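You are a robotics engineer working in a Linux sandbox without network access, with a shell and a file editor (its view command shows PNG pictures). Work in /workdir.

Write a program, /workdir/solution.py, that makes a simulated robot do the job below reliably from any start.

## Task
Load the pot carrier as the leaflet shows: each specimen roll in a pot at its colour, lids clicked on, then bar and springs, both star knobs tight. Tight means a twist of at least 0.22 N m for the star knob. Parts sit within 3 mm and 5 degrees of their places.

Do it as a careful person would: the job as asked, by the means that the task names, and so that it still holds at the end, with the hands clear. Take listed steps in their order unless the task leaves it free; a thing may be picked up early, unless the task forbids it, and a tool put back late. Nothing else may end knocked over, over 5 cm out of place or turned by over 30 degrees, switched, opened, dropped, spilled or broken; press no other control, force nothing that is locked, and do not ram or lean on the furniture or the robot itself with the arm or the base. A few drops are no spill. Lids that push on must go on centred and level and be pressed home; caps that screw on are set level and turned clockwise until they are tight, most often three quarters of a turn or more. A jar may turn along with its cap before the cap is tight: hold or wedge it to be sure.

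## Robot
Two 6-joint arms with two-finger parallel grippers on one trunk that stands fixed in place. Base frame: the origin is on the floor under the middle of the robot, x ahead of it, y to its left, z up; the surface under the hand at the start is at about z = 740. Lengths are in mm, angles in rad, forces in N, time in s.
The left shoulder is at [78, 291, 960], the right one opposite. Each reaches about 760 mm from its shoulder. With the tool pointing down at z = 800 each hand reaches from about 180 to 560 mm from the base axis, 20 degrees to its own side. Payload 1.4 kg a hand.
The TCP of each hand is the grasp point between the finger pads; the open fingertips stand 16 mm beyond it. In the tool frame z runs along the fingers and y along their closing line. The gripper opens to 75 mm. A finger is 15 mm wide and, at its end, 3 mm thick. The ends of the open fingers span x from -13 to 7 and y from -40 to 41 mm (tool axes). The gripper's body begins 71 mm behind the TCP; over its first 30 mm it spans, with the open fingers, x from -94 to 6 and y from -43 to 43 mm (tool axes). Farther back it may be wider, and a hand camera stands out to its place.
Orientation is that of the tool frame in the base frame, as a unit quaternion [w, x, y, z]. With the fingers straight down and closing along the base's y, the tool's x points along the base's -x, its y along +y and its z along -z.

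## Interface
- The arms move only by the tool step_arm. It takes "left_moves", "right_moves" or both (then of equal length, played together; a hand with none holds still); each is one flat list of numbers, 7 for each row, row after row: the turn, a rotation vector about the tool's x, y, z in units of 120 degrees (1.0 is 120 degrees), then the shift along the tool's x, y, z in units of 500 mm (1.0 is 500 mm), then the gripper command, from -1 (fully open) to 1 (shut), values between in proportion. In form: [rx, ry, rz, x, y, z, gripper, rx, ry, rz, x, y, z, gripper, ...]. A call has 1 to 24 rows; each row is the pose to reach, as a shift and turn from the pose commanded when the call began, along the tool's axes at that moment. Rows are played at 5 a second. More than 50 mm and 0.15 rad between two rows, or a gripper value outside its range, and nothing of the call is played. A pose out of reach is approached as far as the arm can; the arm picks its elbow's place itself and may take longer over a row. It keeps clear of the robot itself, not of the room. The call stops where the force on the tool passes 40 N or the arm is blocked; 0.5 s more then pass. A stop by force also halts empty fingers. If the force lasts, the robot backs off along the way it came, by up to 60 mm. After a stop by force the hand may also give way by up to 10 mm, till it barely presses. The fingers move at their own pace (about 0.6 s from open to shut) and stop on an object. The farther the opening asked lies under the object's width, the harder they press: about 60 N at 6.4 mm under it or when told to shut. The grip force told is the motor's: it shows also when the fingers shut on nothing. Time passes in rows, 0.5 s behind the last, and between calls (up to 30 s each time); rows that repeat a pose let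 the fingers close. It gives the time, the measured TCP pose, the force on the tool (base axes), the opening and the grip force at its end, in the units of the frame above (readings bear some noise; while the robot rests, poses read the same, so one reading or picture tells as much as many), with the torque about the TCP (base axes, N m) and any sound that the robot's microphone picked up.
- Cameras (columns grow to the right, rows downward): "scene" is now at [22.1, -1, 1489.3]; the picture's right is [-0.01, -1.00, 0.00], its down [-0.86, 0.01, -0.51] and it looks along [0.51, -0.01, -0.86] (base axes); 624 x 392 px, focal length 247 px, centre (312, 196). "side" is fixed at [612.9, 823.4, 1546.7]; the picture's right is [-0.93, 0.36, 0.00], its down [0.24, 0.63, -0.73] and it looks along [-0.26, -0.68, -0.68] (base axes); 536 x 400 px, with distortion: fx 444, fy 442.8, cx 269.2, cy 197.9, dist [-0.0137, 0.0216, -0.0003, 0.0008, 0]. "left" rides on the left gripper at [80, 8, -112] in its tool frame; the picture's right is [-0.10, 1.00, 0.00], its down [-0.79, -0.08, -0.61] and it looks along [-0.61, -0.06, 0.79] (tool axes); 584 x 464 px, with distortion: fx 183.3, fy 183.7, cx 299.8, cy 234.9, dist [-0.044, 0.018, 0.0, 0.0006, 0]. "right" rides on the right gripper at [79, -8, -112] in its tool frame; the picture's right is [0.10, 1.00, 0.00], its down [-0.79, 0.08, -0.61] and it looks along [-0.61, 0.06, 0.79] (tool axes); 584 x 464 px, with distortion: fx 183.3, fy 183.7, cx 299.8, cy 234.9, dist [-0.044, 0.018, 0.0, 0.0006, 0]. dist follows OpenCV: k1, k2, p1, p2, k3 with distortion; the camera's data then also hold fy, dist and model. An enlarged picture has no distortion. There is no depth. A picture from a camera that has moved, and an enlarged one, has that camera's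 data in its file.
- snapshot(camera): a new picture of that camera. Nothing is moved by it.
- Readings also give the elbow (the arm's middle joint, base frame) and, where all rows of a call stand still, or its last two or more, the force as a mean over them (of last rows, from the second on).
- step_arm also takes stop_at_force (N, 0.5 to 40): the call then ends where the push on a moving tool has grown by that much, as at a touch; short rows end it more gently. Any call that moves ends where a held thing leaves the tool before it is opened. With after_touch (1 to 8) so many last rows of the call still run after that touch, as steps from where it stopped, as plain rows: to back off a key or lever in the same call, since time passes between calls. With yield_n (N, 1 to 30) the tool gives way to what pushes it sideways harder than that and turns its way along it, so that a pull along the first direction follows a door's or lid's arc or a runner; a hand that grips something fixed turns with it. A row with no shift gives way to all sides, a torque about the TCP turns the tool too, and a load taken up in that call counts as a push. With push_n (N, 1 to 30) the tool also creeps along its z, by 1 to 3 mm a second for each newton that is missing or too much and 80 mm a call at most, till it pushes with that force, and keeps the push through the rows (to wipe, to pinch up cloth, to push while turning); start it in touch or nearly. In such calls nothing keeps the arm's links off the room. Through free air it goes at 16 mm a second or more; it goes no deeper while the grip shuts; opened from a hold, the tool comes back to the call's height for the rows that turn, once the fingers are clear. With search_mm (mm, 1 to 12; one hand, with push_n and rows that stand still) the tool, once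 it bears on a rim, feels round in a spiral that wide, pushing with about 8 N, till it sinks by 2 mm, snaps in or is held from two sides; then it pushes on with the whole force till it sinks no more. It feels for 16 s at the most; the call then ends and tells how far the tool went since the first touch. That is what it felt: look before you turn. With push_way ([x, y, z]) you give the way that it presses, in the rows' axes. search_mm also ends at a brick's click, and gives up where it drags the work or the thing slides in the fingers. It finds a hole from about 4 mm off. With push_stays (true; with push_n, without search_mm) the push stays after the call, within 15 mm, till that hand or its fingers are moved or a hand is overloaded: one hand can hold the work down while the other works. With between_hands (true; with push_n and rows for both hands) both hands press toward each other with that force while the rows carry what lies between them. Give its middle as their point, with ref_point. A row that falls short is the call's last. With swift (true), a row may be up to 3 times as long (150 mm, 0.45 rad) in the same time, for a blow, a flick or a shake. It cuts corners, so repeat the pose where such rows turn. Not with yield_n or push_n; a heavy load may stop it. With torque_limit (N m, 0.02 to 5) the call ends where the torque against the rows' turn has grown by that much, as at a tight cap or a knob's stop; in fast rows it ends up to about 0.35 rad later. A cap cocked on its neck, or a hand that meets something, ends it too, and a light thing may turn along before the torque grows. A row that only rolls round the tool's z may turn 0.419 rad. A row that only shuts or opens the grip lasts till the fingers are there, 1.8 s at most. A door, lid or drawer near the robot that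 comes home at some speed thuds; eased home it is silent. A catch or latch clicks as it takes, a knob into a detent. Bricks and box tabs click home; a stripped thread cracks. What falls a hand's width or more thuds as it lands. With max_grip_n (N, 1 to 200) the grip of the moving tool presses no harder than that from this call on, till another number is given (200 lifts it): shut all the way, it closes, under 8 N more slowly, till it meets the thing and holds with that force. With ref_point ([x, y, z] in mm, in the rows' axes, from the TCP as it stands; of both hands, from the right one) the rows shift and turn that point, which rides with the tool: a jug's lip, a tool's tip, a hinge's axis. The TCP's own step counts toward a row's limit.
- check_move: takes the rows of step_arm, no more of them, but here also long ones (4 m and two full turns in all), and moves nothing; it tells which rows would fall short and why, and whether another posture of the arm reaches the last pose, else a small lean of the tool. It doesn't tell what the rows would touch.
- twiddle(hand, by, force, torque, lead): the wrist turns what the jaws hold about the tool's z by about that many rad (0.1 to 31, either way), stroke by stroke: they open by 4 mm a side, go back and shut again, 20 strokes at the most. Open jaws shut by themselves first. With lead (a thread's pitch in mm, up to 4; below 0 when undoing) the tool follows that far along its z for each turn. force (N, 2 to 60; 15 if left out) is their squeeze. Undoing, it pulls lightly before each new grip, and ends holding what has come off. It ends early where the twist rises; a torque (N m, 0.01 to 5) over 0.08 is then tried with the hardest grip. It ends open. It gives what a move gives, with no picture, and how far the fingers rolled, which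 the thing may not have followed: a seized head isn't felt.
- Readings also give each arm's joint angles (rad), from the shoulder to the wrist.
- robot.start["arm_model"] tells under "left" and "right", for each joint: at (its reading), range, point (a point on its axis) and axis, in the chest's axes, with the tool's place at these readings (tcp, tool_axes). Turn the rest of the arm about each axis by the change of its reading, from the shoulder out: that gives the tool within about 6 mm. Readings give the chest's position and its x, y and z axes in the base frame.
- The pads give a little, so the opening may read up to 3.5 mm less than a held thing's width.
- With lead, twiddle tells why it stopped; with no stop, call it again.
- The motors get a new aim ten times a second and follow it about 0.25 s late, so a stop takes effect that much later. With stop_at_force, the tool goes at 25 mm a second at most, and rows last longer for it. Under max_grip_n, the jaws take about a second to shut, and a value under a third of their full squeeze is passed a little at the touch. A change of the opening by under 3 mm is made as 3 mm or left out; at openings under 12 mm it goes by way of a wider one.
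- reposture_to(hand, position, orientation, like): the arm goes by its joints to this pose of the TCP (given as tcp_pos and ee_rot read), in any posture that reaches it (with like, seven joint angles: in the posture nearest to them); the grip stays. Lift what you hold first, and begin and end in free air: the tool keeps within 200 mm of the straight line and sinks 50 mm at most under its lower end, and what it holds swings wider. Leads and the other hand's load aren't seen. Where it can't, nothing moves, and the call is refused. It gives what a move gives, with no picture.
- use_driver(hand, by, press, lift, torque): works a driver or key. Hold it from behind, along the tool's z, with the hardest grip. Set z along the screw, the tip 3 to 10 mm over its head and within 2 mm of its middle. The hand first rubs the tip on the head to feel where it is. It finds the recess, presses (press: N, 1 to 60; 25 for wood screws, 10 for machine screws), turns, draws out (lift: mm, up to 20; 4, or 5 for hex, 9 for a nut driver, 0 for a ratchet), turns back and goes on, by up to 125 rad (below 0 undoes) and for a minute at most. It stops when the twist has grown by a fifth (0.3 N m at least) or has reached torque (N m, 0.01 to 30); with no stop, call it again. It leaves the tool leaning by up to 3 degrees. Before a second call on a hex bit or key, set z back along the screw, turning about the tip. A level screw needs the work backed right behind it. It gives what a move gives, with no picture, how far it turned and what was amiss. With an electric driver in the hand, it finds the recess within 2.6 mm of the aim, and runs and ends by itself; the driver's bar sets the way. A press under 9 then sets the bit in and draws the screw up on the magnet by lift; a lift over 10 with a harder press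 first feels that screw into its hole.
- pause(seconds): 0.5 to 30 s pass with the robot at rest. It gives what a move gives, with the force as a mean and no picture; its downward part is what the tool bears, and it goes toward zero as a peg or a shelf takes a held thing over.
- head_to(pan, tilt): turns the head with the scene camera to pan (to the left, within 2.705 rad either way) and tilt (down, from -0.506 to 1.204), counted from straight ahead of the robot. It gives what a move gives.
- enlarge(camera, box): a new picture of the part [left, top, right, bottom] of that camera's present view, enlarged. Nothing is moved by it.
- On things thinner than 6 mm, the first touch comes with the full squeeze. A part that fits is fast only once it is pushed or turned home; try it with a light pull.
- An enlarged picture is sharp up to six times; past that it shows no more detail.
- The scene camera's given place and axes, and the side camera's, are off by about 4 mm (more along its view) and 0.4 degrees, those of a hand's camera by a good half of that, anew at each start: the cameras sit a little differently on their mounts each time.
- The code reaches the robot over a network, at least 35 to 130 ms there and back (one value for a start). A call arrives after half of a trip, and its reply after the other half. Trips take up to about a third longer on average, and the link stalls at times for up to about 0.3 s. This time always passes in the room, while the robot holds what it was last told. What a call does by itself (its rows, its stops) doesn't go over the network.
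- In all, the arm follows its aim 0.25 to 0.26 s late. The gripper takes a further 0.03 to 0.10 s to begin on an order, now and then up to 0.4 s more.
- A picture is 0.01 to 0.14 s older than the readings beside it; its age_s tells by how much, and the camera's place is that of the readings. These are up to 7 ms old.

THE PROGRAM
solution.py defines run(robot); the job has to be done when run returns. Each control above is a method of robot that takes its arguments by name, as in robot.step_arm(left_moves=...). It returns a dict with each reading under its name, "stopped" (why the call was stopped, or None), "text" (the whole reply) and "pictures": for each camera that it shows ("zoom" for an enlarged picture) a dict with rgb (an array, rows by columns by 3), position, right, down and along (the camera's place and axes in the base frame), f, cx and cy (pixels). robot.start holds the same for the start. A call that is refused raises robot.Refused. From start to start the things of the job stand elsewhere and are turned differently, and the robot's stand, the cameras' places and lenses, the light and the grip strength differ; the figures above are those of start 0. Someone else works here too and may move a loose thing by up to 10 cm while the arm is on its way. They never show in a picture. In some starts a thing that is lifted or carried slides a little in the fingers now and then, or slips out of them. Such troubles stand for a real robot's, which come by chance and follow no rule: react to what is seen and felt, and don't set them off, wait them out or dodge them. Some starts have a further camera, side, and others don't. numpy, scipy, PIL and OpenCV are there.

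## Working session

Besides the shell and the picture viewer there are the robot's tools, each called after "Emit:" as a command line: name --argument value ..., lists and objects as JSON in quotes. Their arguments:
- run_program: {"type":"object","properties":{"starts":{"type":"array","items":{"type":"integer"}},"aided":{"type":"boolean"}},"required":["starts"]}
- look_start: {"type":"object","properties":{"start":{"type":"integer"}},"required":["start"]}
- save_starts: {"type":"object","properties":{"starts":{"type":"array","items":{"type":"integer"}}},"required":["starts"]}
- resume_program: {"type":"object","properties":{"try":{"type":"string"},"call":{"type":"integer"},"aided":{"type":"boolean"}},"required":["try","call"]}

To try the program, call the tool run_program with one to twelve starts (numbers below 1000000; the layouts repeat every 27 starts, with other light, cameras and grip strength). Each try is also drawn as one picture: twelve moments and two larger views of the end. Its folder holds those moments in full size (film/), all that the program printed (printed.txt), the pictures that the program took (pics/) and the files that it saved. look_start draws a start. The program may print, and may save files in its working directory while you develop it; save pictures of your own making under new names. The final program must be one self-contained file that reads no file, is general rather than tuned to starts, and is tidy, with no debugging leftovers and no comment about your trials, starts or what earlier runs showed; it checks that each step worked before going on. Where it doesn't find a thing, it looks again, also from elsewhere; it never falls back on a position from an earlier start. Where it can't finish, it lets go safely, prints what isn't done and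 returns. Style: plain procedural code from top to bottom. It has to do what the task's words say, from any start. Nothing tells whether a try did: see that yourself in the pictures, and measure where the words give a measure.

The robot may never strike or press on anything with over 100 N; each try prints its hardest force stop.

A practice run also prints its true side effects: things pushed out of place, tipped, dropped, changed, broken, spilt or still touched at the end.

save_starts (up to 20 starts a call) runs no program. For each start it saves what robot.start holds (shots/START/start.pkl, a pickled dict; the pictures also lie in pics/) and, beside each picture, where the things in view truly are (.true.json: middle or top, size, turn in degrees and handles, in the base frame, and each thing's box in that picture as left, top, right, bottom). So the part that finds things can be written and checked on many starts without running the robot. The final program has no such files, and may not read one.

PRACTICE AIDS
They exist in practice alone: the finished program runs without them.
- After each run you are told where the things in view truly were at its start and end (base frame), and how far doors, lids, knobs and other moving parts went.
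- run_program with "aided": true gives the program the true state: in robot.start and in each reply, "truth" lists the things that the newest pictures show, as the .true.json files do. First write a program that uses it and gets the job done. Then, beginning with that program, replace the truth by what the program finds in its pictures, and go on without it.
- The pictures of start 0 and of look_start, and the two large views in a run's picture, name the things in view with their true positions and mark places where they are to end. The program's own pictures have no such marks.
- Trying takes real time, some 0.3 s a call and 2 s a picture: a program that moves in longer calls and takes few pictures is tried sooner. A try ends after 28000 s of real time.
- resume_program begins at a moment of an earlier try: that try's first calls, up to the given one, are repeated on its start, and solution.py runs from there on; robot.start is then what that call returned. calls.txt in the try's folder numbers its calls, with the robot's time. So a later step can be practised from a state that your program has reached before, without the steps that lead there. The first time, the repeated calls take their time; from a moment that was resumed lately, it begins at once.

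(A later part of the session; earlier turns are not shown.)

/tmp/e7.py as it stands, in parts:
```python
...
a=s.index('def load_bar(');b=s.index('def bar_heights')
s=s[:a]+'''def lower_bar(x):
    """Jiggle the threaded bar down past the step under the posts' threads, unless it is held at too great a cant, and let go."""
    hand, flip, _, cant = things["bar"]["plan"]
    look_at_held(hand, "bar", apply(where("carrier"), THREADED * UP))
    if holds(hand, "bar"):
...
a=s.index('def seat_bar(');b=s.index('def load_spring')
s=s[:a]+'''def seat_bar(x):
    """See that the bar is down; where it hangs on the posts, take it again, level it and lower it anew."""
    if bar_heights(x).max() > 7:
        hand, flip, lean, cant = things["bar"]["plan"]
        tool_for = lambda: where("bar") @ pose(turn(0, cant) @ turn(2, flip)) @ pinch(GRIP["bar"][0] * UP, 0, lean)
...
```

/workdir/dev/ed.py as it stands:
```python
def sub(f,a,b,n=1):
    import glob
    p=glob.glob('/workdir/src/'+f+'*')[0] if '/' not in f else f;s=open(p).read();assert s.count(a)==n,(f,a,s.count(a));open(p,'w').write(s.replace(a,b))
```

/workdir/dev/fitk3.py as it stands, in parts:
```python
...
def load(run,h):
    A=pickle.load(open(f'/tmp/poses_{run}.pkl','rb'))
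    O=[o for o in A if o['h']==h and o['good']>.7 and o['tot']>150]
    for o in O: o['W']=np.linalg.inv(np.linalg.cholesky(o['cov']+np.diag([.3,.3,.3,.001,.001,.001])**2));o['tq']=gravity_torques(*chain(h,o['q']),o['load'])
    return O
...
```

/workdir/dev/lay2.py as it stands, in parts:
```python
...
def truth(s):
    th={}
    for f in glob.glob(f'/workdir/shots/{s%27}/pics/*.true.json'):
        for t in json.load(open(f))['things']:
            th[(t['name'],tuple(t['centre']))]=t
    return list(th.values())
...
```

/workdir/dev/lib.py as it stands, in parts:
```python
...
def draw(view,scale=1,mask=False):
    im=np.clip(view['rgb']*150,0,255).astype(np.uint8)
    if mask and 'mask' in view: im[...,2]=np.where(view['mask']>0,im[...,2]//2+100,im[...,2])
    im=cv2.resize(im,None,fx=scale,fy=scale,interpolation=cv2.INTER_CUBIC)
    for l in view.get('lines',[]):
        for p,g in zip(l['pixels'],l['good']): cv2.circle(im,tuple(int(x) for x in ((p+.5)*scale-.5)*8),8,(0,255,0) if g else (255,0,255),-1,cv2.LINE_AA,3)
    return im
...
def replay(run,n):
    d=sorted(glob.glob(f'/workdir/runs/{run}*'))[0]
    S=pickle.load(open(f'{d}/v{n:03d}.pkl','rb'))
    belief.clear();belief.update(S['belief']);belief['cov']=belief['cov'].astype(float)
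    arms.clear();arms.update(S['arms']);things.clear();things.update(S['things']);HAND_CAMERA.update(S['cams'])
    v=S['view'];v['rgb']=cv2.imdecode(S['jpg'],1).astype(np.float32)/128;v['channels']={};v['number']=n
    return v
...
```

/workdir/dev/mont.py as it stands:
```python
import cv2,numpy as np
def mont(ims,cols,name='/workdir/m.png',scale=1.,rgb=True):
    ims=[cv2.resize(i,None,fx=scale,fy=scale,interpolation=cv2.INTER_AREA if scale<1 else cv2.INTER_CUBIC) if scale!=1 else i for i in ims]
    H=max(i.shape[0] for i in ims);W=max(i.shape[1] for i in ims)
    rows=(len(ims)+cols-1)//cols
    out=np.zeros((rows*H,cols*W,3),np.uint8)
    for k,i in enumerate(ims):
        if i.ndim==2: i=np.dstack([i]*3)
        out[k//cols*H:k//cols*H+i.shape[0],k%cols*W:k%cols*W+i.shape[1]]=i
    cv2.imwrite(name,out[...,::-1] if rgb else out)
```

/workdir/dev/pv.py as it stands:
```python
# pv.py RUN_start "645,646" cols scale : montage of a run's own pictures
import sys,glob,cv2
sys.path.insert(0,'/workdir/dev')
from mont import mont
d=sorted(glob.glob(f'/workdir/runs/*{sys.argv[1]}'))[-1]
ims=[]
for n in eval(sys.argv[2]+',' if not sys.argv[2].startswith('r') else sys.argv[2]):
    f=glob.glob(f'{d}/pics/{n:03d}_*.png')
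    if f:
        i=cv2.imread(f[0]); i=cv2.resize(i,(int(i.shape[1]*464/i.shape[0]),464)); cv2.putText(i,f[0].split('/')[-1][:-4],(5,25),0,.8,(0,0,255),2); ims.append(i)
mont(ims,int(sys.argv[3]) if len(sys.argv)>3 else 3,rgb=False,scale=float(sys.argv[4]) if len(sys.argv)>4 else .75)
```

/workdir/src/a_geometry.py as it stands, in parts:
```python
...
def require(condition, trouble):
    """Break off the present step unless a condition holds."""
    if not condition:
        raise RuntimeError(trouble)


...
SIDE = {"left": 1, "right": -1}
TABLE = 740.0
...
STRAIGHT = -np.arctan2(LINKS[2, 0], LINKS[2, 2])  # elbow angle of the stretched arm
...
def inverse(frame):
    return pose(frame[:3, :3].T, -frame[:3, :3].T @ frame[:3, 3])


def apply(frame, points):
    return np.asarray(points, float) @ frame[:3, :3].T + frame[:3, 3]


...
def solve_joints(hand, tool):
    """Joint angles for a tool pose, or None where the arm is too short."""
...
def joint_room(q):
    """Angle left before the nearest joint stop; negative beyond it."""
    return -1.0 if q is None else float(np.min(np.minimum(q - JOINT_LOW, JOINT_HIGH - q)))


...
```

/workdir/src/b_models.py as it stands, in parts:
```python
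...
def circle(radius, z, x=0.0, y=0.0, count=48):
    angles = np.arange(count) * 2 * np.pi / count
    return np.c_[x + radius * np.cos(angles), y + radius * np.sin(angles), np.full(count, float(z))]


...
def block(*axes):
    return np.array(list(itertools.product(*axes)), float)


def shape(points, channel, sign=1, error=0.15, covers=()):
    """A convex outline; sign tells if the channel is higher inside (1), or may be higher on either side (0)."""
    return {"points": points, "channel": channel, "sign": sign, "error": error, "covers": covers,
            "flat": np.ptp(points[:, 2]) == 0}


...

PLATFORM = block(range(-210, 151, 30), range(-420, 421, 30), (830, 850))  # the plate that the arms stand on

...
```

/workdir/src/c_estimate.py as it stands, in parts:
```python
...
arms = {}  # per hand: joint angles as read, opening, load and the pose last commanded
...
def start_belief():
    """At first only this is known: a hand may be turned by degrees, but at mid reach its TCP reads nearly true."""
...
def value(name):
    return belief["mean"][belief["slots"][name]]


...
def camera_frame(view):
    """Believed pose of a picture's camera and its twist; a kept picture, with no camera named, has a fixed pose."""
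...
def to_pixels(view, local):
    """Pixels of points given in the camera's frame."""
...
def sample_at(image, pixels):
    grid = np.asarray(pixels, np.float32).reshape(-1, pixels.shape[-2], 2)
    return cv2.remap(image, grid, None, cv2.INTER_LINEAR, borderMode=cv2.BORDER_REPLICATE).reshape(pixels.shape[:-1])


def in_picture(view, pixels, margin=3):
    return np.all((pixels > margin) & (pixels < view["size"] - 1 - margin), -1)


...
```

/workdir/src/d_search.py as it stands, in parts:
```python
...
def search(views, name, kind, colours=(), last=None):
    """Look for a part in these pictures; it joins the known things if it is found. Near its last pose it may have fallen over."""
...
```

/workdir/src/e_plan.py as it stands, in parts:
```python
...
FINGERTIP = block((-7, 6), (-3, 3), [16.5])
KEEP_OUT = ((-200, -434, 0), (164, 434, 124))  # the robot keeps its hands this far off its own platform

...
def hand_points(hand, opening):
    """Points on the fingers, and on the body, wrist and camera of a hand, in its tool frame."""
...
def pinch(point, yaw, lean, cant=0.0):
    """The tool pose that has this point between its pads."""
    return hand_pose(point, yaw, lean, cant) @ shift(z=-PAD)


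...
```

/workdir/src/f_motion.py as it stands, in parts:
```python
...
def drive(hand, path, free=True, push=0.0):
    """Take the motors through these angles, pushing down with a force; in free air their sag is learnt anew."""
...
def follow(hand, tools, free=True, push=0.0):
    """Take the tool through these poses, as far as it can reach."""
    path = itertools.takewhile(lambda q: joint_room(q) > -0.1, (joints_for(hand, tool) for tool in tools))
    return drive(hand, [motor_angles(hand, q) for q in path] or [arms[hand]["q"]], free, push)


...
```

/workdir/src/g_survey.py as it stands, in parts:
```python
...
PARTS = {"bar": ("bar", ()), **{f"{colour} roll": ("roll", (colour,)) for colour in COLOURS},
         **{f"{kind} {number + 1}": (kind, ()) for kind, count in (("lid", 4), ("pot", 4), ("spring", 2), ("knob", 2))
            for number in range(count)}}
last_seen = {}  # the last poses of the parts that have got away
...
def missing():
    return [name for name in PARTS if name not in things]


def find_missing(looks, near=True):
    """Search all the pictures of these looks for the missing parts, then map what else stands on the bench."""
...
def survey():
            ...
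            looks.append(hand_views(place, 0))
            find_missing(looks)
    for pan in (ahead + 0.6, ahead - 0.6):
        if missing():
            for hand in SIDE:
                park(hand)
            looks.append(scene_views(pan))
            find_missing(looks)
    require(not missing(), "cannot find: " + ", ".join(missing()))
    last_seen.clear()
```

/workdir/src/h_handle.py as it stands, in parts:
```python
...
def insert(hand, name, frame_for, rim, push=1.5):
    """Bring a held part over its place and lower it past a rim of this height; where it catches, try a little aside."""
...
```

```bash
cd /workdir && cat dev/debug.py dev/lib.py | cut -c1-200; ls runs | tr '\n' ' ' | cut -c1-1800
```

```text
import sys, zlib, pickle, time, copy, traceback
np.set_printoptions(precision=2, suppress=True, linewidth=200)
DEBUG = True
LOGF = open('log.txt', 'w', buffering=1)
JOINTF = open('joints.txt', 'w', buffering=1)
COUNT = {'call': 0, 'pic': 0}
def log(*a): print(*a, file=LOGF)
def trace(hand, n, options, reply):
    COUNT['call'] += 1
    a = arms[hand]; qa = solve_joints(hand, a['aim'])
    if qa is not None: print(COUNT['call'] + COUNT['pic'], reply['time_s'], SIDE[hand], n, a['load'], *np.round(np.degrees(np.r_[qa, a['read'], a['goal'], a['sag']]), 3), *np.round(a['way'], 2), sys._
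    extra = [l for l in reply['text'].split('\n') if not l.startswith(('time_s', 'left_', 'right_', 'chest', 'head', 'left joints', 'right joints', 'stops so far', 'stopped in'))]
    if extra or options or reply['stopped']:
        log('   call', COUNT['call'] + COUNT['pic'], 't', reply['time_s'], hand, n, options, 'F', reply[hand + '_wrist_force'], 'M', reply[hand + '_moment'], 'w', reply[hand + '_gripper_width'], reply
def record(view):
    COUNT['pic'] += 1
    view['number'] = COUNT['pic']
    state = dict(belief=belief, arms=arms, things={n: {k: v for k, v in t.items()} for n, t in things.items()}, cams=HAND_CAMERA,
                 view={k: v for k, v in view.items() if k not in ('rgb', 'channels')}, jpg=cv2.imencode('.png', np.clip(view['rgb'] * 128, 0, 255).astype(np.uint8))[1])
    state['belief'] = {**belief, 'cov': belief['cov'].astype(np.float32)}
    if KEEP: pickle.dump(state, open('v%03d.pkl' % COUNT['pic'], 'wb'))
def show(view, text=''):
    im = np.clip(view['rgb'] * 150, 0, 255).astype(np.uint8)
    for l in view.get('lines', []):
        for p, g in zip(l['pixels'], l['good']): cv2.circle(im, tuple(int(x) for x in p * 8), 7, (0, 255, 0) if g else (255, 0, 255), -1, cv2.LINE_AA, 3)
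    cv2.putText(im, f"{view['number']} {text}", (4, 16), 0, .55, (255, 255, 0), 2)
    cv2.imwrite('f%03d.jpg' % view['number'], im[..., ::-1], [cv2.IMWRITE_JPEG_QUALITY, 88])
KEEP = True
VERBOSE = False
def checkpoint(tag):
    pickle.dump(dict(loaded=loaded, fastened=fastened, belief=belief, arms=arms, things=things, cams=HAND_CAMERA, room={'z': zlib.compress(pickle.dumps(room), 1)}, snaps=link['snaps'], failed=failed_h
def restore(robot, path):
    S = pickle.load(open(path, 'rb'))
    belief.update(S['belief']); arms.update(S['arms']); things.update(S['things']); HAND_CAMERA.update(S['cams']); room.update(pickle.loads(zlib.decompress(S['room']['z']))); loaded.update(S['loaded']
    link.update(robot=robot, reply=S['reply'], snaps=S['snaps'])
def exerted(hand):
    """Force and torque that the pads exert, told from how far the joints are held off their aims."""
    arm = arms[hand]
    aim = solve_joints(hand, arm["aim"])
    torques = STIFFNESS * ((arm["q"] if aim is None else aim) - arm["q"] - arm["sag"] - LAG * arm["way"])
    weights = 1 / (STIFFNESS * LAG)
    return np.linalg.lstsq(np.vstack([levers(hand, arm["q"]) * weights[:, None], np.diag([0.1, 0.1, 0.1, 8, 8, 0.5])]),
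                           np.r_[torques * weights, np.zeros(6)])[0]

def overtighten(hand, tool_at, last, x):
    if not OVERTIGHTEN or x < 0: return
    T = where(hand); yaw = np.arctan2(-T[0, 1], T[1, 1]) - 0.05
    for k in range(30):
        yaw -= 0.05
        reply = follow(hand, [tool_at(yaw)], free=False, push=1.5)
        log('   over', k, reply[hand + '_moment'], exerted(hand), reply['stopped'])
        if reply['stopped'] or reply[hand + '_moment'][2] > 1.0: break
OVERTIGHTEN = False

STOP_AFTER = None
def sabotage(hand, name): pass
def resume(robot): pass
def show_clutter(heights):
    im = cv2.applyColorMap(np.nan_to_num(heights).astype(np.uint8), cv2.COLORMAP_JET); im[heights == 0] = 255; im[np.isnan(heights)] = 150
    for n in things:
        for so in things[n]['solids']: cv2.polylines(im, [cv2.convexHull(((apply(where(n), corners_of(so))[:, :2] - BENCH[0, 0]) / CELL)[:, ::-1].astype(np.int32))], True, (0, 0, 0))
    cv2.imwrite('c%03d.png' % COUNT['pic'], im[::-1, ::-1])
import os;os.environ["OPENBLAS_NUM_THREADS"]=os.environ["OMP_NUM_THREADS"]="1"
import glob,pickle,sys,time,os
sys.path.insert(0,'/workdir/dev')
for _f in sorted(glob.glob('/workdir/src/[a-z]_*.py')): exec(compile(open(_f).read(),_f,'exec'))
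from mont import mont
np.set_printoptions(precision=2,suppress=True,linewidth=170)
def readpose(r,h):
    w,x,y,z=r[h+'_ee_rot'];return pose(Rotation.from_quat([x,y,z,w]).as_matrix(),r[h+'_tcp_pos'])
def set_arms(r):
    for h in SIDE:
        q=solve_joints(h,readpose(r,h));a=arms.setdefault(h,{'load':0.,'q':q+1})
        if np.abs(q-a['q']).max()>.004: set_slot((h,'play'),PLAY);a['dir']=np.sign(q-a['q']);a['q']=q
        a['opening']=r[h+'_gripper_width']
def draw(view,scale=1,mask=False):
    im=np.clip(view['rgb']*150,0,255).astype(np.uint8)
    if mask and 'mask' in view: im[...,2]=np.where(view['mask']>0,im[...,2]//2+100,im[...,2])
    im=cv2.resize(im,None,fx=scale,fy=scale,interpolation=cv2.INTER_CUBIC)
    for l in view.get('lines',[]):
        for p,g in zip(l['pixels'],l['good']): cv2.circle(im,tuple(int(x) for x in ((p+.5)*scale-.5)*8),8,(0,255,0) if g else (255,0,255),-1,cv2.LINE_AA,3)
    return im
def kind_of(n):
    n=n.split()[-1]
    return n
def add_truth(th,sig=2.):
    for k,t in enumerate(th):
        kind=kind_of(t['name']);col=(t['name'].split()[0],) if kind=='roll' else ()
        s=ON_TABLE*sig
        if kind=='bar': s[5]=.02
        add_thing(f'{kind}{k}',kind,pose(turn(2,np.radians(t['yaw'])),[*t['centre'][:2],TABLE]),s,col)
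def hand_cams(A):
    for h in SIDE:
        ls=[l for l in A if l['cam']==h and not l['zoom']]
        HAND_CAMERA[h]=inverse(readpose(ls[0]['read'],h))@make_view(h,ls[0]['pic'])['pose'] if ls else pose(rotation_of([-.533,-.483,1.415]),[79,-8,-112])

def set_pic(l):
    set_arms(l['read'])
    v=make_view(l['cam'],l['pic'])
    if l['cam'] in SIDE: arms[l['cam']]['q']=solve_joints(l['cam'],v['pose']@inverse(HAND_CAMERA[l['cam']]))
    return v
DEBUG=False

def log(*a): print(*a)
ORDER=[('carrier','carrier',()),('bar','bar',())]+[(f'pot{k}','pot',()) for k in range(4)]+[(f'lid{k}','lid',()) for k in range(4)]+[(c,'roll',(c,)) for c in COLOURS]+[(f'spring{k}','spring',()) for k
VERBOSE=False
def replay(run,n):
    d=sorted(glob.glob(f'/workdir/runs/{run}*'))[0]
    S=pickle.load(open(f'{d}/v{n:03d}.pkl','rb'))
    belief.clear();belief.update(S['belief']);belief['cov']=belief['cov'].astype(float)
    arms.clear();arms.update(S['arms']);things.clear();things.update(S['things']);HAND_CAMERA.update(S['cams'])
    v=S['view'];v['rgb']=cv2.imdecode(S['jpg'],1).astype(np.float32)/128;v['channels']={};v['number']=n
    return v
import zlib
def restore(path):
    S = pickle.load(open(path, 'rb'))
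    for d in (belief,arms,things,room,loaded,fastened,failed_holds): d.clear()
    belief.update(S['belief']); arms.update(S['arms']); things.update(S['things']); HAND_CAMERA.update(S['cams']); room.update(pickle.loads(zlib.decompress(S['room']['z']))); loaded.update(S['loaded']
    room["posts"] = apply(where("carrier"), block(POST_X, [0], [POST_TOP]))
def bend(h,T): return round(np.degrees(joints_for(h,T)[2]-STRAIGHT))
003_start1 004_start3 005_start3 006_start3 007_start2 008_start30 008_start32 008_start34 008_start38 008_start45 008_start50 009_start2 009_start30 010_start2 011_start4 012_start15 013_start15 014_start3 015_start15 016_start100 016_start101 016_start102 016_start103 016_start104 016_start105 016_start106 016_start107 016_start108 016_start109 016_start110 016_start111 017_start104 017_start111 017_start34 018_start23 019_start113 019_start115 019_start119 019_start122 019_start124 019_start127 019_start128 019_start129 019_start131 019_start132 019_start137 019_start138 020_start113 020_start127 020_start131 021_start119 021_start124 021_start132 022_start127 023_start127 024_start127 025_start129 026_start113 026_start115 026_start127 026_start131 026_start57 026_start59 026_start61 026_start65 026_start72 026_start73 026_start77 026_start84 027_start113 027_start140 027_start141 027_start143 027_start144 027_start145 027_start147 027_start148 027_start153 027_start65 027_start72 027_start77 028_start143 028_start144 028_start145 028_start154 028_start155 028_start156 028_start157 028_start158 028_start159 028_start160 028_start161 028_start162 029_start158 030_start158 031_start158 032_start200 032_start201 032_start202 032_start203 032_start204 032_start205 032_start206 032_start207 032_start208 032_start209 032_start210 032_start211 
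```

```bash
cd /workdir && cat src/f_motion.py
```

```text
# ----------------------------------------------------------------------------
# Moving and looking
# ----------------------------------------------------------------------------

LAG = np.radians([0.17, 0.17, 0.14, 0.11, 0.08, 0.07])  # friction holds each joint at least this far behind its aim
STIFFNESS = np.array([80, 80, 80, 10, 10, 10.0])  # N m per rad
WRIST_TORQUE = 0.85  # N m; a wrist joint that has to hold much more counts as blocked
WIDEST = 75.0
HEAD_TILT = 0.97

link = {}  # the robot, the last reply with readings, and the number of snaps heard


def read_joints(reply, hand):
    angles, side = reply[hand + "_joint angles"], SIDE[hand]
    q = np.array([-side * angles[0], angles[1], angles[3] - np.pi / 2, angles[4] - np.pi / 2,
                  side * (angles[5] - np.pi / 2), side * angles[6]])
    finer = solve_joints(hand, pose(forward(hand, q)[:3, :3], reply[hand + "_tcp_pos"]))
    return q if finer is None else finer


def take_in(reply):
    link["reply"] = reply
    link["snaps"] += any(line.startswith("heard") and ("snap" in line or "click" in line) for line in reply["text"].splitlines())
    for hand in SIDE:
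        q = read_joints(reply, hand)
        if np.abs(q - arms[hand]["read"]).max() > 0.0008:
            note_joints(hand, q)
        arms[hand]["opening"] = reply[hand + "_gripper_width"]
    return reply


def connect(robot):
    link.update(robot=robot, reply=robot.start, snaps=0)
    for hand in SIDE:
        q, opening = read_joints(robot.start, hand), robot.start[hand + "_gripper_width"]
        arms[hand] = {"read": q, "q": q, "goal": q, "aim": forward(hand, q), "sag": np.zeros(6), "way": np.zeros(6),
                      "opening": opening, "asked": WIDEST, "load": 0.0}
        HAND_CAMERA[hand] = inverse(forward(hand, q)) @ make_view(hand, robot.start["pictures"][hand])["pose"]
    start_belief()


def motor_angles(hand, q):
    """The angles that the motors have to read for the joints to stand truly at q."""
    return q - joint_errors(hand, q)[0] - value((hand, "play"))


def joints_now(hand):
    return arms[hand]["q"] + joint_errors(hand, arms[hand]["q"])[0] + value((hand, "play"))


def send(hand, aims, **options):
    """Play commanded tool poses; returns the last reply."""
    arm = arms[hand]
    aims = [step for first, second in zip([arm["aim"], *aims], aims) for step in poses_between(first, second, 45, 0.14)]
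    for first in range(0, len(aims), 24):
        steps = [inverse(arm["aim"]) @ aim for aim in aims[first:first + 24]]
        rows = [[*vector_of(step[:3, :3]) / np.radians(120), *step[:3, 3] / 500, 1 - 2 * arm["asked"] / WIDEST] for step in steps]
        reply = take_in(link["robot"].step_arm(**{hand + "_moves": np.ravel(rows).tolist()}, **options))
        arm["aim"] = aims[first:first + 24][-1]
        if DEBUG: trace(hand, len(rows), options, reply)
        if reply["stopped"] or "out of reach" in reply["text"]:
            reply["stopped"] = True
            arm.update(aim=forward(hand, arm["read"]), goal=arm["q"], sag=np.zeros(6), way=np.zeros(6))
            break
    return reply


def levers(hand, q):
    """Joint torques per unit of force (N) and of torque (N m) that the pads exert."""
    tool, points, axes = chain(hand, q)
    return np.hstack([np.cross(axes, apply(tool, [0, 0, PAD]) - points) / 1000, axes])


def give(hand, q, push):
    """How far the aims must lie beyond the joints to bear the load and push down, aslant if the wrist is too weak."""
    per_newton = levers(hand, q)[:, :3]
    slant = np.zeros(2)
    if push * np.abs(per_newton[3:5, 2]).max() > WRIST_TORQUE:
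        slant = np.linalg.lstsq(per_newton[3:5, :2], per_newton[3:5, 2])[0] * (push - WRIST_TORQUE / np.abs(per_newton[3:5, 2]).max())
    return per_newton @ [*slant, 9.81 * arms[hand]["load"] - push] / STIFFNESS


def drive(hand, path, free=True, push=0.0):
    """Take the motors through these angles, pushing down with a force; in free air their sag is learnt anew."""
    arm, aims, last = arms[hand], [], arms[hand]["q"] if free else arms[hand]["goal"]
    for goal in path:
        arm["way"] = np.clip(arm["way"] + 0.55 * (goal - last) / LAG, -1, 1)
        aim = goal + arm["sag"] + LAG * arm["way"] + give(hand, goal, push)
        aims.append(forward(hand, np.clip(aim, JOINT_LOW + 0.03, JOINT_HIGH - 0.03)))
        last = goal
    arm["goal"] = last
    reply = send(hand, [*aims, aims[-1]])
    require(not (free and reply["stopped"] and ("blocked" in reply["text"] or "its limit" in reply["text"])), f"the {hand} arm has met something")
    behind = [goal - arm["read"] for goal in path if abs(goal[0] - arm["read"][0]) > 0.012]
    if free and behind and not reply["stopped"]:
        arm["q"] = arm["read"] + BACKLASH * np.sign(behind[-1])
    if free:
        arm["sag"] = np.clip(arm["sag"] + 0.28 * (arm["goal"] - arm["q"]), -0.06, 0.06)
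    return reply


def glide(hand, corners, step=28):
    """Go through the air by straight stretches in joint angles, easing in and out of each."""
    path, corners = [], [joints_now(hand), *corners]
    for first, second in zip(corners, corners[1:]):
        if np.abs(second - first).max() > 0.01:
            shares = np.linspace(0, 1, len(between(first, second, step)) + 3)[1:]
            path += [motor_angles(hand, first + (second - first) * (share - 0.1 * np.sin(2 * np.pi * share))) for share in [*shares, 1]]
    require(not (path and drive(hand, path)["stopped"]), f"the {hand} arm was stopped on its way")


def follow(hand, tools, free=True, push=0.0):
    """Take the tool through these poses, as far as it can reach."""
    path = itertools.takewhile(lambda q: joint_room(q) > -0.1, (joints_for(hand, tool) for tool in tools))
    return drive(hand, [motor_angles(hand, q) for q in path] or [arms[hand]["q"]], free, push)


def aimed(hand):
    """The pose that a tool would have if nothing held it off."""
    return tool_pose(hand, arms[hand]["goal"] + joints_now(hand) - arms[hand]["q"])


def slide(hand, tool, step=6, free=True, push=0.0):
    """Move the tool in a straight line to a pose."""
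    return follow(hand, poses_between(where(hand) if free else aimed(hand), tool, step, 0.06), free, push)


def jiggle(hand, size, drop):
    """Lower the tool by a drop while it swings to and fro across the carrier, and less so along it."""
    shares, start = np.linspace(0, 1, 49)[1:], aimed(hand)
    offsets = np.c_[size / 2 * np.sin(4 * np.pi * shares), size * np.sin(12 * np.pi * shares), -drop * shares]
    follow(hand, [shift(*where("carrier")[:3, :3] @ offset) @ start for offset in offsets], free=False)


def miss(hand, tool):
    """How far (mm) the pads are from where they would be at this pose; height and turn count less."""
    error = inverse(tool @ shift(z=PAD)) @ where(hand) @ shift(z=PAD)
    return np.linalg.norm([*(tool[:3, :3] @ error[:3, 3] * [1, 1, 0.6]), *(40 * vector_of(error[:3, :3]))])


def settle(hand, tool, tolerance=0.7):
    """Move to a pose nearby, and correct until the readings agree with it."""
    for attempt in range(7):
        if miss(hand, tool) < tolerance * (1 + 0.12 * attempt):
            break
        slide(hand, tool)
    if DEBUG: log('   settle', attempt, round(miss(hand, tool), 2))
    require(miss(hand, tool) < 7, f"the {hand} hand does not get to its place")


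def set_grip(hand, opening, **options):
    arms[hand]["asked"] = opening
    return send(hand, [arms[hand]["aim"]] * (6 if options else 3), **options)


def picture(camera, box=None):
    """A new picture, or an enlarged part of one."""
    if box is None:
        view = make_view(camera, link["robot"].snapshot(camera=camera)["pictures"][camera])
    else:
        view = make_view(camera, link["robot"].enlarge(camera=camera, box=[float(edge) for edge in box])["pictures"]["zoom"])
    if camera in SIDE:
        q = solve_joints(camera, view["pose"] @ inverse(HAND_CAMERA[camera]))
        if q is not None and np.abs(q - arms[camera]["read"]).max() < 0.02:
            note_joints(camera, q)
    if DEBUG: record(view)
    return view


def box_around(view, places, radius):
    """The part of a picture, shaped like the whole, that shows these places; None if enlarging would gain little."""
    points = np.vstack([circle(radius, 0, count=12) + place for place in places])
    pixels = to_pixels(view, apply(inverse(camera_frame(view)[0]), points))
    low, high = np.clip(pixels.min(0), 0, view["size"]), np.clip(pixels.max(0), 0, view["size"])
    size = view["size"] * max(np.max((high - low) / view["size"]), 1 / 6)
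    corner = np.clip((low + high - size) / 2, 0, view["size"] - size)
    return [*corner, *(corner + size)] if size[0] < 0.75 * view["size"][0] else None


def look(hand, places, radius):
    """Fit the known parts to a hand's picture, then to an enlarged one of these places; returns them, and how well each part shows."""
    views = [picture(hand)]
    support = fit_view(views[0], list(things))
    if DEBUG: show(views[0])
    box = box_around(views[0], places, radius)
    if box is not None:
        views.append(picture(hand, box))
        closer = fit_view(views[1], list(things))
        if DEBUG: show(views[1])
        support = {name: closer[name] if closer[name][0] > 0.8 * support[name][0] else support[name] for name in support}
    if DEBUG: log('   look', views[-1]['number'], {n: tuple(np.round(s, 2).tolist()) for n, s in support.items() if s[0] > .3 and (s[1] < .6 or min(np.linalg.norm(where(n)[:3, 3] - p) for p in places) < 70)})
    return views, support


def turn_head(pan):
    if np.abs(np.array(link["reply"]["head pan, tilt"]) - [pan, HEAD_TILT]).max() > 0.03:
        take_in(link["robot"].head_to(pan=float(pan), tilt=HEAD_TILT))


def look_from_head(places, radius):
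    """Fit the known parts to an enlarged picture of these places from the head; returns it, and how well each part shows."""
    turn_head(np.arctan2(*where("carrier")[1::-1, 3]))
    view = picture("scene", box_around(picture("scene"), places, radius))
    support = fit_view(view, list(things))
    if DEBUG: show(view); log('   head', view['number'], {n: tuple(np.round(s, 2).tolist()) for n, s in support.items() if s[0] > .15 and (s[1] < .6 or things[n]['parent'] in SIDE)})
    return view, support


def travel(hand, q):
    """Go to these joint angles by a way that is clear of all that stands on the bench."""
    require(q is not None, f"the {hand} hand cannot get there")
    price, corners = plan_way(hand, joints_now(hand), q, max(arms[hand]["opening"], arms[hand]["asked"]))
    if DEBUG: log('   way', round(price, 2), corners and [forward(hand, c)[:3, 3].round().tolist() for c in corners])
    require(corners, f"the {hand} hand has no clear way")
    glide(hand, corners[1:])


def carry(hand, q):
    """Take a load to these joint angles, low over the bench if there is such a way."""
    way = None if q is None else plan_low_way(hand, tool_pose(hand, q))
    if DEBUG: log('   low way', way and [int(t[2, 3] - TABLE) for t in way[::3]])
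    if way is None:
        travel(hand, q)
    else:
        require(not follow(hand, way)["stopped"], f"the {hand} arm was stopped on its way")
```

```bash
cd /workdir && cat > dev/t21.py <<'E'
exec(open('/workdir/dev/lib.py').read())
rows=[]
for run in ['028_start143','028_start144','028_start154','028_start155','028_start159','028_start160','028_start161','028_start162']:
    n=len(glob.glob(f'runs/{run}/v*.pkl'))
    for k in list(range(20,n,1)):
        S=pickle.load(open(f'runs/{run}/v{k:03d}.pkl','rb'))
        v=S['view']
        if v['camera']=='scene':
            if v['focal'][0]>400 or k%5: continue
        elif v['pose'][0,3]>215 or v['focal'][0]>200 or abs(v['pose'][1,3])>330: continue
        v=replay(run,k); cam=camera_frame(v)[0]
        if v['camera']!='scene' and abs(arms[v['camera']]['q'][0])>1.7: continue
        light=v['rgb'].mean(2)
        # edge: scan x on the plane z=860
        for y in (cam[1,3]-25,cam[1,3],cam[1,3]+25):
            xs=np.arange(135,200,.5); P=np.c_[xs,np.full_like(xs,y),np.full_like(xs,860)]
            px=to_pixels(v,apply(inverse(cam),P))
            if not in_picture(v,px).all(): continue
            s=sample_at(light,px); d=s[4:]-s[:-4]; i=d.argmax()
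            if s[:i].max(initial=0)<.55 and s[i+8:].min(initial=1)>.5 and 6<i<len(d)-8: rows.append((cam[0,3],cam[2,3],xs[i+2],y,v['camera']=='scene'))
R=np.array(rows); np.save('dev/plat.npy',R); print(len(R),R[:,4].sum())
sl=(R[:,2]-R[:,0])/(860-R[:,1])
for lo in np.arange(-1.5,1.5,.15):
    m=(sl>=lo)&(sl<lo+.15)
    if m.any(): print(round(lo,2),m.sum(),np.median(R[m,2]),R[m,2].std().round(1))
E
timeout 550 python3 dev/t21.py
```

```text
Traceback (most recent call last):
  File "/workdir/dev/t21.py", line 21, in <module>
    R=np.array(rows); np.save('dev/plat.npy',R); print(len(R),R[:,4].sum())
                                                              ~^^^^^
IndexError: too many indices for array: array is 1-dimensional, but 2 were indexed
```

```bash
cd /workdir && cat > dev/t22.py <<'E'
exec(open('/workdir/dev/lib.py').read())
ims=[]
for run in ['028_start143','028_start154','028_start159','028_start160']:
    n=len(glob.glob(f'runs/{run}/v*.pkl')); got=[]
    for k in list(range(20,n,1)):
        v=pickle.load(open(f'runs/{run}/v{k:03d}.pkl','rb'))['view']
        if v['focal'][0]<300: got.append((v['camera']=='scene',v['pose'][0,3],k))
    for k in [[g for g in got if g[0]][3][2]]+[g[2] for g in sorted(got)[:1]]:
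        v=replay(run,k); cam=camera_frame(v)[0]; im=draw(v)
        for (x,z),c in (((150,850),(255,0,0)),((165,870),(0,255,0))):
            P=np.c_[np.full(90,x),np.linspace(-420,420,90),np.full(90,z)]; L=apply(inverse(cam),P); 
            for p in to_pixels(v,L[L[:,2]>10]): cv2.circle(im,tuple(int(a) for a in np.clip(p,-999,999)),1,c,-1)
        print(run,k,cam[:3,3]); ims.append(cv2.resize(im,(int(im.shape[1]*464/im.shape[0]),464)))
mont(ims,4,scale=.6)
E
timeout 550 python3 dev/t22.py
```

```text
028_start143 73 [  23.85  -15.46 1495.64]
028_start143 305 [ 212.42 -324.53  904.22]
028_start154 85 [  29.49   -8.77 1487.83]
028_start154 101 [224.45 239.34 897.58]
028_start159 87 [  26.45   -8.47 1493.05]
028_start159 103 [213.65 347.47 949.63]
028_start160 91 [  27.26    4.05 1491.49]
028_start160 149 [209.63 409.45 922.23]
```

View /workdir/m.png

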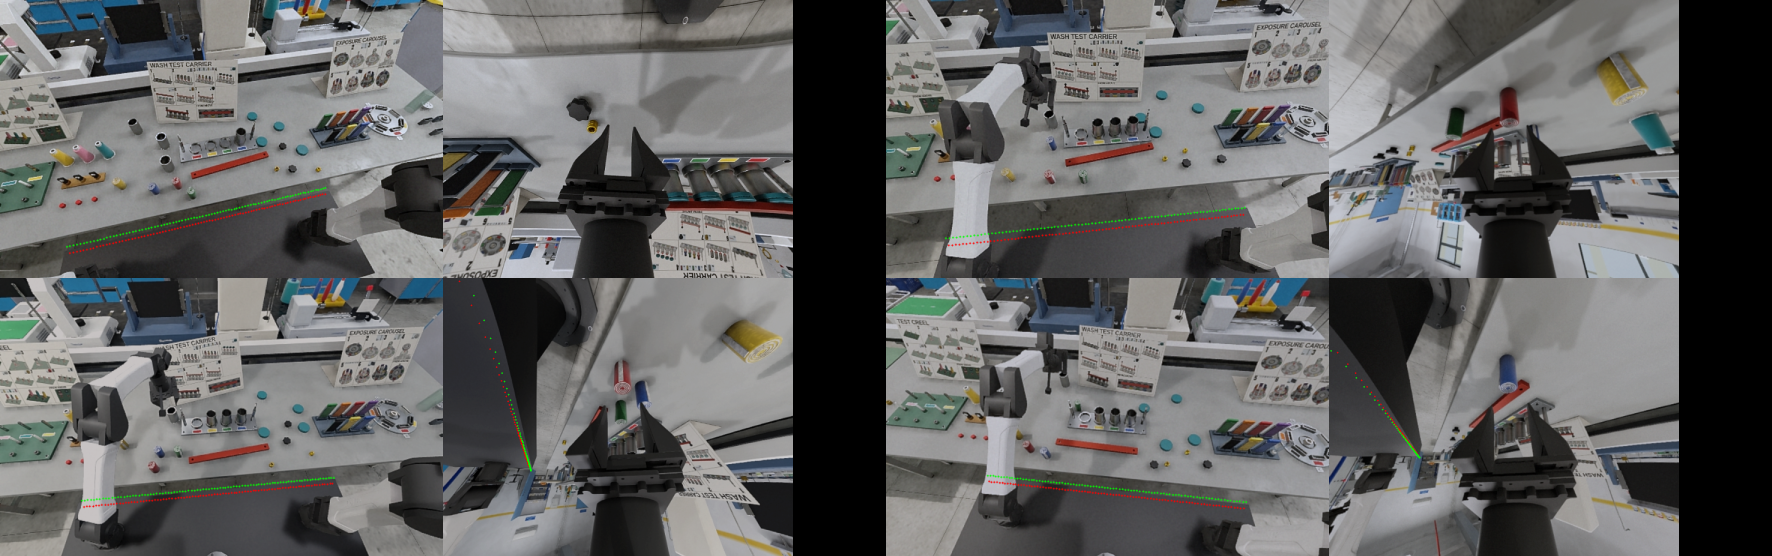

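```bash
cd /workdir && grep -h -B4 "MISHAP.*stopped on its way" runs/02[678]_*/log.txt | cut -c1-420 | head -60
```

```text
   call 536 t 826.4 left 3 {} F [-2.0, -0.3, 2.0] M [0.0, 0.0, 0.01] w 0.3 0.0 stopped in row 3 (left hand): the arm was blocked (hand on something outside); the commanded pose is now the measured one []
MISHAP the left arm has met something 826.4 {'call': 323, 'pic': 213}
   way 3.71 [[777.0, 134.0, 755.0], [770.0, 137.0, 911.0], [281.0, 252.0, 1019.0], [-54.0, 495.0, 1019.0], [-54.0, 495.0, 1019.0]]
   call 538 t 838.0 left 24 {} F [0.6, -0.2, -0.9] M [0.02, 0.01, -0.01] w 0.4 0.1 None ['left hand out of reach, approached as far as the arm can: row 24 (row 24: joint 4 at its end (1 is at the shoulder); short by 7.0 mm and 0.017 rad)']
MISHAP the left arm was stopped on its way 838.0 {'call': 325, 'pic': 213}
--
MISHAP the lid 1 is not where it was 866.3 {'call': 346, 'pic': 224}
   way 1.19 [[722.0, 337.0, 786.0], [726.0, 337.0, 997.0], [286.0, 298.0, 1019.0], [-54.0, 495.0, 1019.0], [-54.0, 495.0, 1019.0]]
   call 571 t 873.0 left 24 {} F [-2.4, -0.7, -1.1] M [0.01, -0.06, 0.04] w 0.3 0.1 None ['hardest press of base, trunk or arm so far: 42 N']
   call 572 t 877.3 left 24 {} F [-1.4, -0.4, -0.4] M [0.0, 0.0, -0.02] w 0.3 0.0 None ['left hand out of reach, approached as far as the arm can: row 18 (row 18: joint 4 at its end (1 is at the shoulder); short by 6.0 mm and 0.017 rad)', 'hardest press of base, trunk or arm so far: 42 N']
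MISHAP the left arm was stopped on its way 877.3 {'call': 348, 'pic': 224}
--
   call 351 t 558.5 left 6 {'max_grip_n': 15} F [-0.9, -1.4, -0.1] M [-0.01, 0.02, -0.01] w 30.0 14.0 None []
   yaw -12 0.16
   low way [78, 78, 78, 78, 78, 78, 78, 78, 78, 78, 78, 78, 78, 78, 78, 78, 78, 78, 78, 98, 120, 145, 164, 172, 172]
   call 353 t 564.6 left 24 {} F [-0.6, 0.5, 0.6] M [0.03, 0.01, 0.01] w 18.8 0.0 stopped in row 17 (left hand): the held thing left the tool; the commanded pose is now the measured one []
MISHAP the left arm was stopped on its way 564.6 {'call': 197, 'pic': 156}
--
   call 144 t 271.4 left 6 {'max_grip_n': 45} F [-0.5, 0.3, 0.5] M [0.03, -0.05, 0.04] w 45.5 42.7 None []
   yaw 0 0.53
   low way [92, 92, 92, 92, 92, 92, 96, 104, 122, 122, 122, 122, 120, 120]
   call 146 t 275.6 left 24 {} F [0.1, -0.1, -0.1] M [0.02, 0.03, 0.01] w 13.8 0.1 stopped in row 8 (left hand): the held thing left the tool; the commanded pose is now the measured one []
MISHAP the left arm was stopped on its way 275.6 {'call': 74, 'pic': 72} 
```

```bash
cd /workdir && cat > dev/t23.py <<'E'
exec(open('/workdir/dev/lib.py').read())
start_belief()
for h in SIDE: arms[h]={'load':0,'q':np.zeros(6)}
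value(('left','base'))[:]=0
for lean in range(50,101,10):
    best=0
    for r in range(500,900,2):
        T=pinch([60+r,300,TABLE+72],0,np.radians(lean)); q=solve_joints('left',T)
        if q is not None and joint_room(q)>0.04 and q[2]>STRAIGHT+.16: best=r; low=apply(T,hand_points('left',60))[:,2].min()-TABLE
    print(lean,best,round(low))
print(np.hypot(883-60,187-300),np.hypot(813-60,235-300))
E
python3 dev/t23.py; grep -c . runs/032_start207/calls.txt; ls runs/032_start207/pics | grep -v json | sort -n | awk -F_ '$1>190 && $1<260' | sed 's/.png//' | tr '\n' ' '
```

```text
520
191_right 192_zoom 201_left 202_zoom 203_scene 204_zoom 206_left 207_zoom 209_left 210_zoom 219_left 220_zoom 228_left 229_zoom 244_left 245_zoom 255_left 256_zoom 259_left Traceback (most recent call last):
  File "/workdir/dev/t23.py", line 2, in <module>
    start_belief()
    ~~~~~~~~~~~~^^
  File "/workdir/src/c_estimate.py", line 30, in start_belief
    tool, rate = tool_frame(hand, MID_REACH)
                 ~~~~~~~~~~^^^^^^^^^^^^^^^^^
  File "/workdir/src/c_estimate.py", line 88, in tool_frame
    errors, torques = joint_errors(hand, q)
                      ~~~~~~~~~~~~^^^^^^^^^
  File "/workdir/src/c_estimate.py", line 58, in joint_errors
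    torques = gravity_torques(*chain(hand, q), arms[hand]["load"])
                                               ~~~~^^^^^^
KeyError: 'left'
```

```bash
cd /workdir && sed -i 's/^start_belief()$//; s/^value.*$/start_belief()/' dev/t23.py && python3 dev/t23.py; python3 dev/pv.py 032_start207 "244,255,256,259,260,264" 3 0.75; ls runs/032_start207/pics | grep -v json | sort -n | awk -F_ '$1>255 && $1<330' | sed 's/.png//' | tr '\n' ' '
```

```text
50 694 64
60 728 40
70 754 13
80 768 -12
90 774 -34
100 766 -59
830.7213732654288 755.8002381582054
256_zoom 259_left 260_zoom 261_scene 262_zoom 264_left 265_zoom 271_scene 272_zoom 273_zoom 274_zoom 275_zoom 276_zoom 277_zoom 281_left 282_zoom 285_left 286_zoom 289_left 290_zoom 293_left 294_zoom 297_left 298_zoom 300_left 301_zoom 309_right 310_zoom 313_right 314_zoom 317_right 318_zoom 321_right 322_zoom 325_right 326_zoom 328_right 329_zoom 
```

```bash
cd /workdir && cp -r src src_bak12 && python3 - <<'E'
exec(open('dev/ed.py').read())
sub('b_models', "PLATFORM = block(range(-210, 151, 30), range(-420, 421, 30), (830, 850))", "PLATFORM = block(range(-194, 167, 20), range(-435, 436, 15), (830, 872))")
sub('e_plan', "KEEP_OUT = ((-200, -434, 0), (164, 434, 124))  # the robot keeps its hands this far off its own platform", "KEEP_OUT = ((-200, -436, 0), (166, 436, 132))  # the robot's own platform, and the space under it")
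sub('g_survey', """    require(not missing(), "cannot find: \"""", """    for views, name in itertools.product(looks, last_seen):
        if name not in things and search(views, name, *PARTS[name], last_seen[name]):  # something hides it from other sides
            find_missing(looks)
    require(not missing(), "cannot find: \"""")
sub('f_motion', """            reply["stopped"] = True
""", """            reply["stopped"] = reply["stopped"] or "out of reach"
""")
sub('f_motion', """    require(not (path and drive(hand, path)["stopped"]), f"the {hand} arm was stopped on its way")
""", """    if path:
        require_arrival(hand, drive(hand, path))
""")
sub('f_motion', """        require(not follow(hand, way)["stopped"], f"the {hand} arm was stopped on its way")""", """        require_arrival(hand, follow(hand, way))""")
sub('f_motion', """def glide(hand, corners, step=28):""", """def require_arrival(hand, reply):
    require(not reply["stopped"], f"the {hand} arm was stopped on its way ({reply['stopped']})")


def glide(hand, corners, step=28):""")
E
grep -n '"stopped"\]' src/*.py | cut -c1-170; sed -n 1,60p dev/plantest.py; grep -h "stopped in row" runs/028_*/log.txt | sed 's/.*stopped in row [0-9]*//' | cut -c1-100 | sort | uniq -c
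```

```text
src/f_motion.py:62:        if reply["stopped"] or "out of reach" in reply["text"]:
src/f_motion.py:63:            reply["stopped"] = reply["stopped"] or "out of reach"
src/f_motion.py:94:    require(not (free and reply["stopped"] and ("blocked" in reply["text"] or "its limit" in reply["text"])), f"the {hand} arm has met something")
src/f_motion.py:96:    if free and behind and not reply["stopped"]:
src/f_motion.py:104:    require(not reply["stopped"], f"the {hand} arm was stopped on its way ({reply['stopped']})")
src/h_handle.py:233:        if drive(hand, [arms[hand]["goal"]], free=False, push=push)["stopped"]:
src/h_handle.py:278:        require(not reply["stopped"], "the hand was stopped while turning a knob")
from lib import *
from lay2 import truth
import json,lib
C=json.load(open('/workdir/dev/carriers.json'))
C.setdefault('11',C['5'])
def setup(s):
    for h in SIDE: arms[h]={'load':0.,'q':np.array([2.1*SIDE[h],0,.1,-.1,0,0]),'opening':75.}
    start_belief()
    x,y,a=C[str(s)];F=on_bench([x,y],a)
    add_thing('carrier','carrier',F,COLOURS)
    for k,t in enumerate(truth(s)):
        kind=kind_of(t['name']);add_thing('bar' if kind=='bar' else f'{kind}{k}',kind,on_bench(t['centre'],np.radians(t['yaw'])),(t['name'].split()[0],) if kind=='roll' else ())
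    L=apply(inverse(F),np.dstack([BENCH,np.zeros(BENCH.shape[:2])]))
    note_clutter((((np.abs(L[...,0])<190)&(L[...,1]>150)&(L[...,1]<260))*250.))
    return F
def fake_pick(h,n,grip):
    kind=things[n]['kind'];T=grip_pose(kind,where(n),*grip);arms[h]['q']=motor_angles(h,joints_for(h,T));arms[h]['opening']=2*SIZE[kind][0]
    take_hold(h,n);arms[h]['q']=motor_angles(h,joints_for(h,shift(z=14)@T))
def fake_carry(h,n,frame,height):
    q=lifted(h,carrying(h,n,shift(z=height)@frame),12);w=q is not None and plan_low_way(h,tool_pose(h,q))
    rel=inverse(where(h))@where(n);arms[h]['load']=0;put(n,None,frame,np.zeros(6))
    if not w: return 'NOWAY'
    z=np.array([(t@rel)[2,3]-TABLE for t in w]);return f'{np.median(z):.0f}/{len(w)}'
def bend(h,T): return round(np.degrees(joints_for(h,T)[2]-STRAIGHT))
if __name__=='__main__':
  for s in eval(sys.argv[1]):
    F=setup(s);t=time.time();out=[]
    for h in SIDE: value((h,'base'))[:2]-=float(sys.argv[2])*unit(F[:2,3])
    def drag(n,h,T,w): out.append(f"PRE{np.linalg.norm(w):.0f}b{bend(h,T)}");put(n,None,shift(*.95*w)@where(n),np.zeros(6))
    lib.drag=drag;draw_out_lids()
    for kind,z,rise in(('pot',12,22),('roll',50,46),('lid',85,11),('spring',113,35),('knob',139,9)):
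        if kind=='spring' and 'bar' in things:
            try: b=plan_bar();out.append(f"bar:{b[0][0]}{np.degrees(b[2]):.0f}/{np.degrees(b[3]):.0f}b{bend(b[0],over_posts(148,b[3],b[1])@pinch(10*UP,0,b[2]))}")
            except RuntimeError: out.append('bar:INF')
            put('bar',None,F@shift(z=99),np.zeros(6))
        xs=RING_X[::-1] if kind=='pot' else RING_X if kind in('roll','lid') else POST_X
        left=loose(kind)
        for x in xs:
            if not left: break
            if kind=='roll':
                n=[n for n in left if things[n]['colours'][0]==COLOURS[RING_X.index(x)]]
                if not n: continue
                n=n[0]
            else: n=easiest(left)
            left.remove(n);goal=apply(F,[x,0,z]);txt=kind[0]+':'
            for leg in range(5):
                p,h,grip,stop=plan_carry(n,goal,rise)
                lim=effort(n) if np.isfinite(p) else np.inf;d=kind=='lid' and lim>2.5 and plan_drag(n,lim+.5)
                if d:
                    txt+=f"[{p:.1f}]drag{np.linalg.norm(d[2]):.0f}b{bend(d[0],d[1])}t{np.degrees(np.arccos(-d[1][2,2])):.0f}>";put(n,None,shift(*.95*d[2])@where(n),np.zeros(6));continue
                txt+=f"{p:.1f}{h and h[0].upper()}{grip and round(np.degrees(grip[1]))}"
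                if h and bend(h,grip_pose(kind,where(n),*grip))<27: txt+=f"b{bend(h,grip_pose(kind,where(n),*grip))}"
                if h is None: break
                fake_pick(h,n,grip)
                if stop is None:
                    y,pr=yaw_prices(h,n,goal,rise);b=bend(h,carrying(h,n,pose(turn(2,y[pr.argmin()]),goal+rise*UP)));txt+=f'B{b}' if b<27 else ''
                    txt+='!'*(fake_carry(h,n,pose(turn(2,y[pr.argmin()]),goal),rise)=='NOWAY');break
                txt+='!'*(fake_carry(h,n,stop,6)=='NOWAY')+'>'
            out.append(txt)
            put(n,None,pose(position=goal if kind!='roll' else apply(F,[x,0,14])),np.zeros(6))
      1  (left hand): the held thing left the tool; the commanded pose is now the measured one []
```

```bash
cd /workdir/dev && (timeout 560 python3 plantest.py "[15,14,22]" 0 > /tmp/p1.txt 2>&1 &) ; timeout 560 python3 plantest.py "[7,23,0]" 0 > /tmp/p2.txt 2>&1; sleep 20; cat /tmp/p1.txt /tmp/p2.txt | cut -c1-400; python3 - <<'E'
import sys; sys.path.insert(0,'/workdir/dev')
from lay2 import truth
for s in range(27):
    t=sorted(truth(s),key=lambda t:t['centre'][0])[:2]
    if t[0]['centre'][0]<245: print(s,[(a['name'].split()[-1],[round(c) for c in a['centre'][:2]]) for a in t])
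E
```

```text
15 25 p:0.4L20 p:0.2L10 p:0.2L15 p:0.8L15 r:0.8L5 r:0.5L10 r:0.6L15 r:0.8L25 l:0.9R35 l:0.6R25 l:1.4R35 l:1.1R10 bar:l12/0b44 s:4.2R45B26 s:4.7L45 k:0.4L30 st:l10/216 st:r10/216
14 27 p:0.8L35 p:0.3L25 p:0.2L15 p:0.7L20 r:0.6L10 r:0.9L20 r:0.6R10 r:2.0R40 l:0.5R20 l:0.3R10 l:0.7R30 l:3.9R50>0.4R10 bar:r12/0b44 s:1.6R35 s:2.9R30 k:0.6R35 st:l10/216 st:r10/216
22 35 PRE40b88 p:0.6L35 p:0.3L25 p:0.7L25 p:4.0L55>0.2L5 r:0.6L10 r:0.9L20 r:0.7R20 r:1.8L35 l:0.5R20 l:0.3R10 l:0.7R15 l:[3.5]drag130b42t5>0.4R10 bar:r12/0b44 s:1.5R35 s:0.9R5 k:1.1L35 st:l10/216 st:r10/216
7 29 p:0.3L15 p:0.2L0 p:0.4L0 p:0.8L30 r:0.5L0 r:0.5L0 r:0.6L5 r:0.6L10 l:0.5L10 l:3.5L50>0.3L5 l:1.2L25 l:[inf]drag100b38t65>2.9L40 bar:l0/0b67 s:1.1L25 s:1.4L30 k:0.0L5 st:l0/216 st:l25/144
23 35 PRE100b26 p:0.2L15 p:0.1L5 p:0.2L15 p:1.5L35 r:2.3L0 r:0.5L0 r:0.9L5 r:0.7L15 l:0.8L15 l:4.0L50>0.3L0 l:5.3L40 l:[8.0]drag70b26t45>1.4L35 bar:l4/0b60 s:0.9L20 s:1.5L35 k:0.4L30 st:l0/216 st:l35/126
0 34 p:1.9L40 p:0.6L35 p:0.4L25 p:2.0L35 r:0.9L25 r:0.9L30! r:0.9R30 r:3.2L45 l:3.4R40 l:2.8R40 l:1.2R30 l:19.6R45b24!>0.6R20 bar:l-28/1b24 s:1.1L30 s:0.9R20 k:2.0L40 st:l45/144 st:r45/144
2 [('spring', [230, -241]), ('knob', [251, -133])]
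7 [('roll', [-17, 587]), ('pot', [60, 684])]
14 [('roll', [232, 45]), ('roll', [241, 302])]
15 [('spring', [209, -165]), ('knob', [257, -256])]
22 [('roll', [229, 79]), ('knob', [235, -296])]
23 [('roll', [83, 564]), ('roll', [127, 494])]
```

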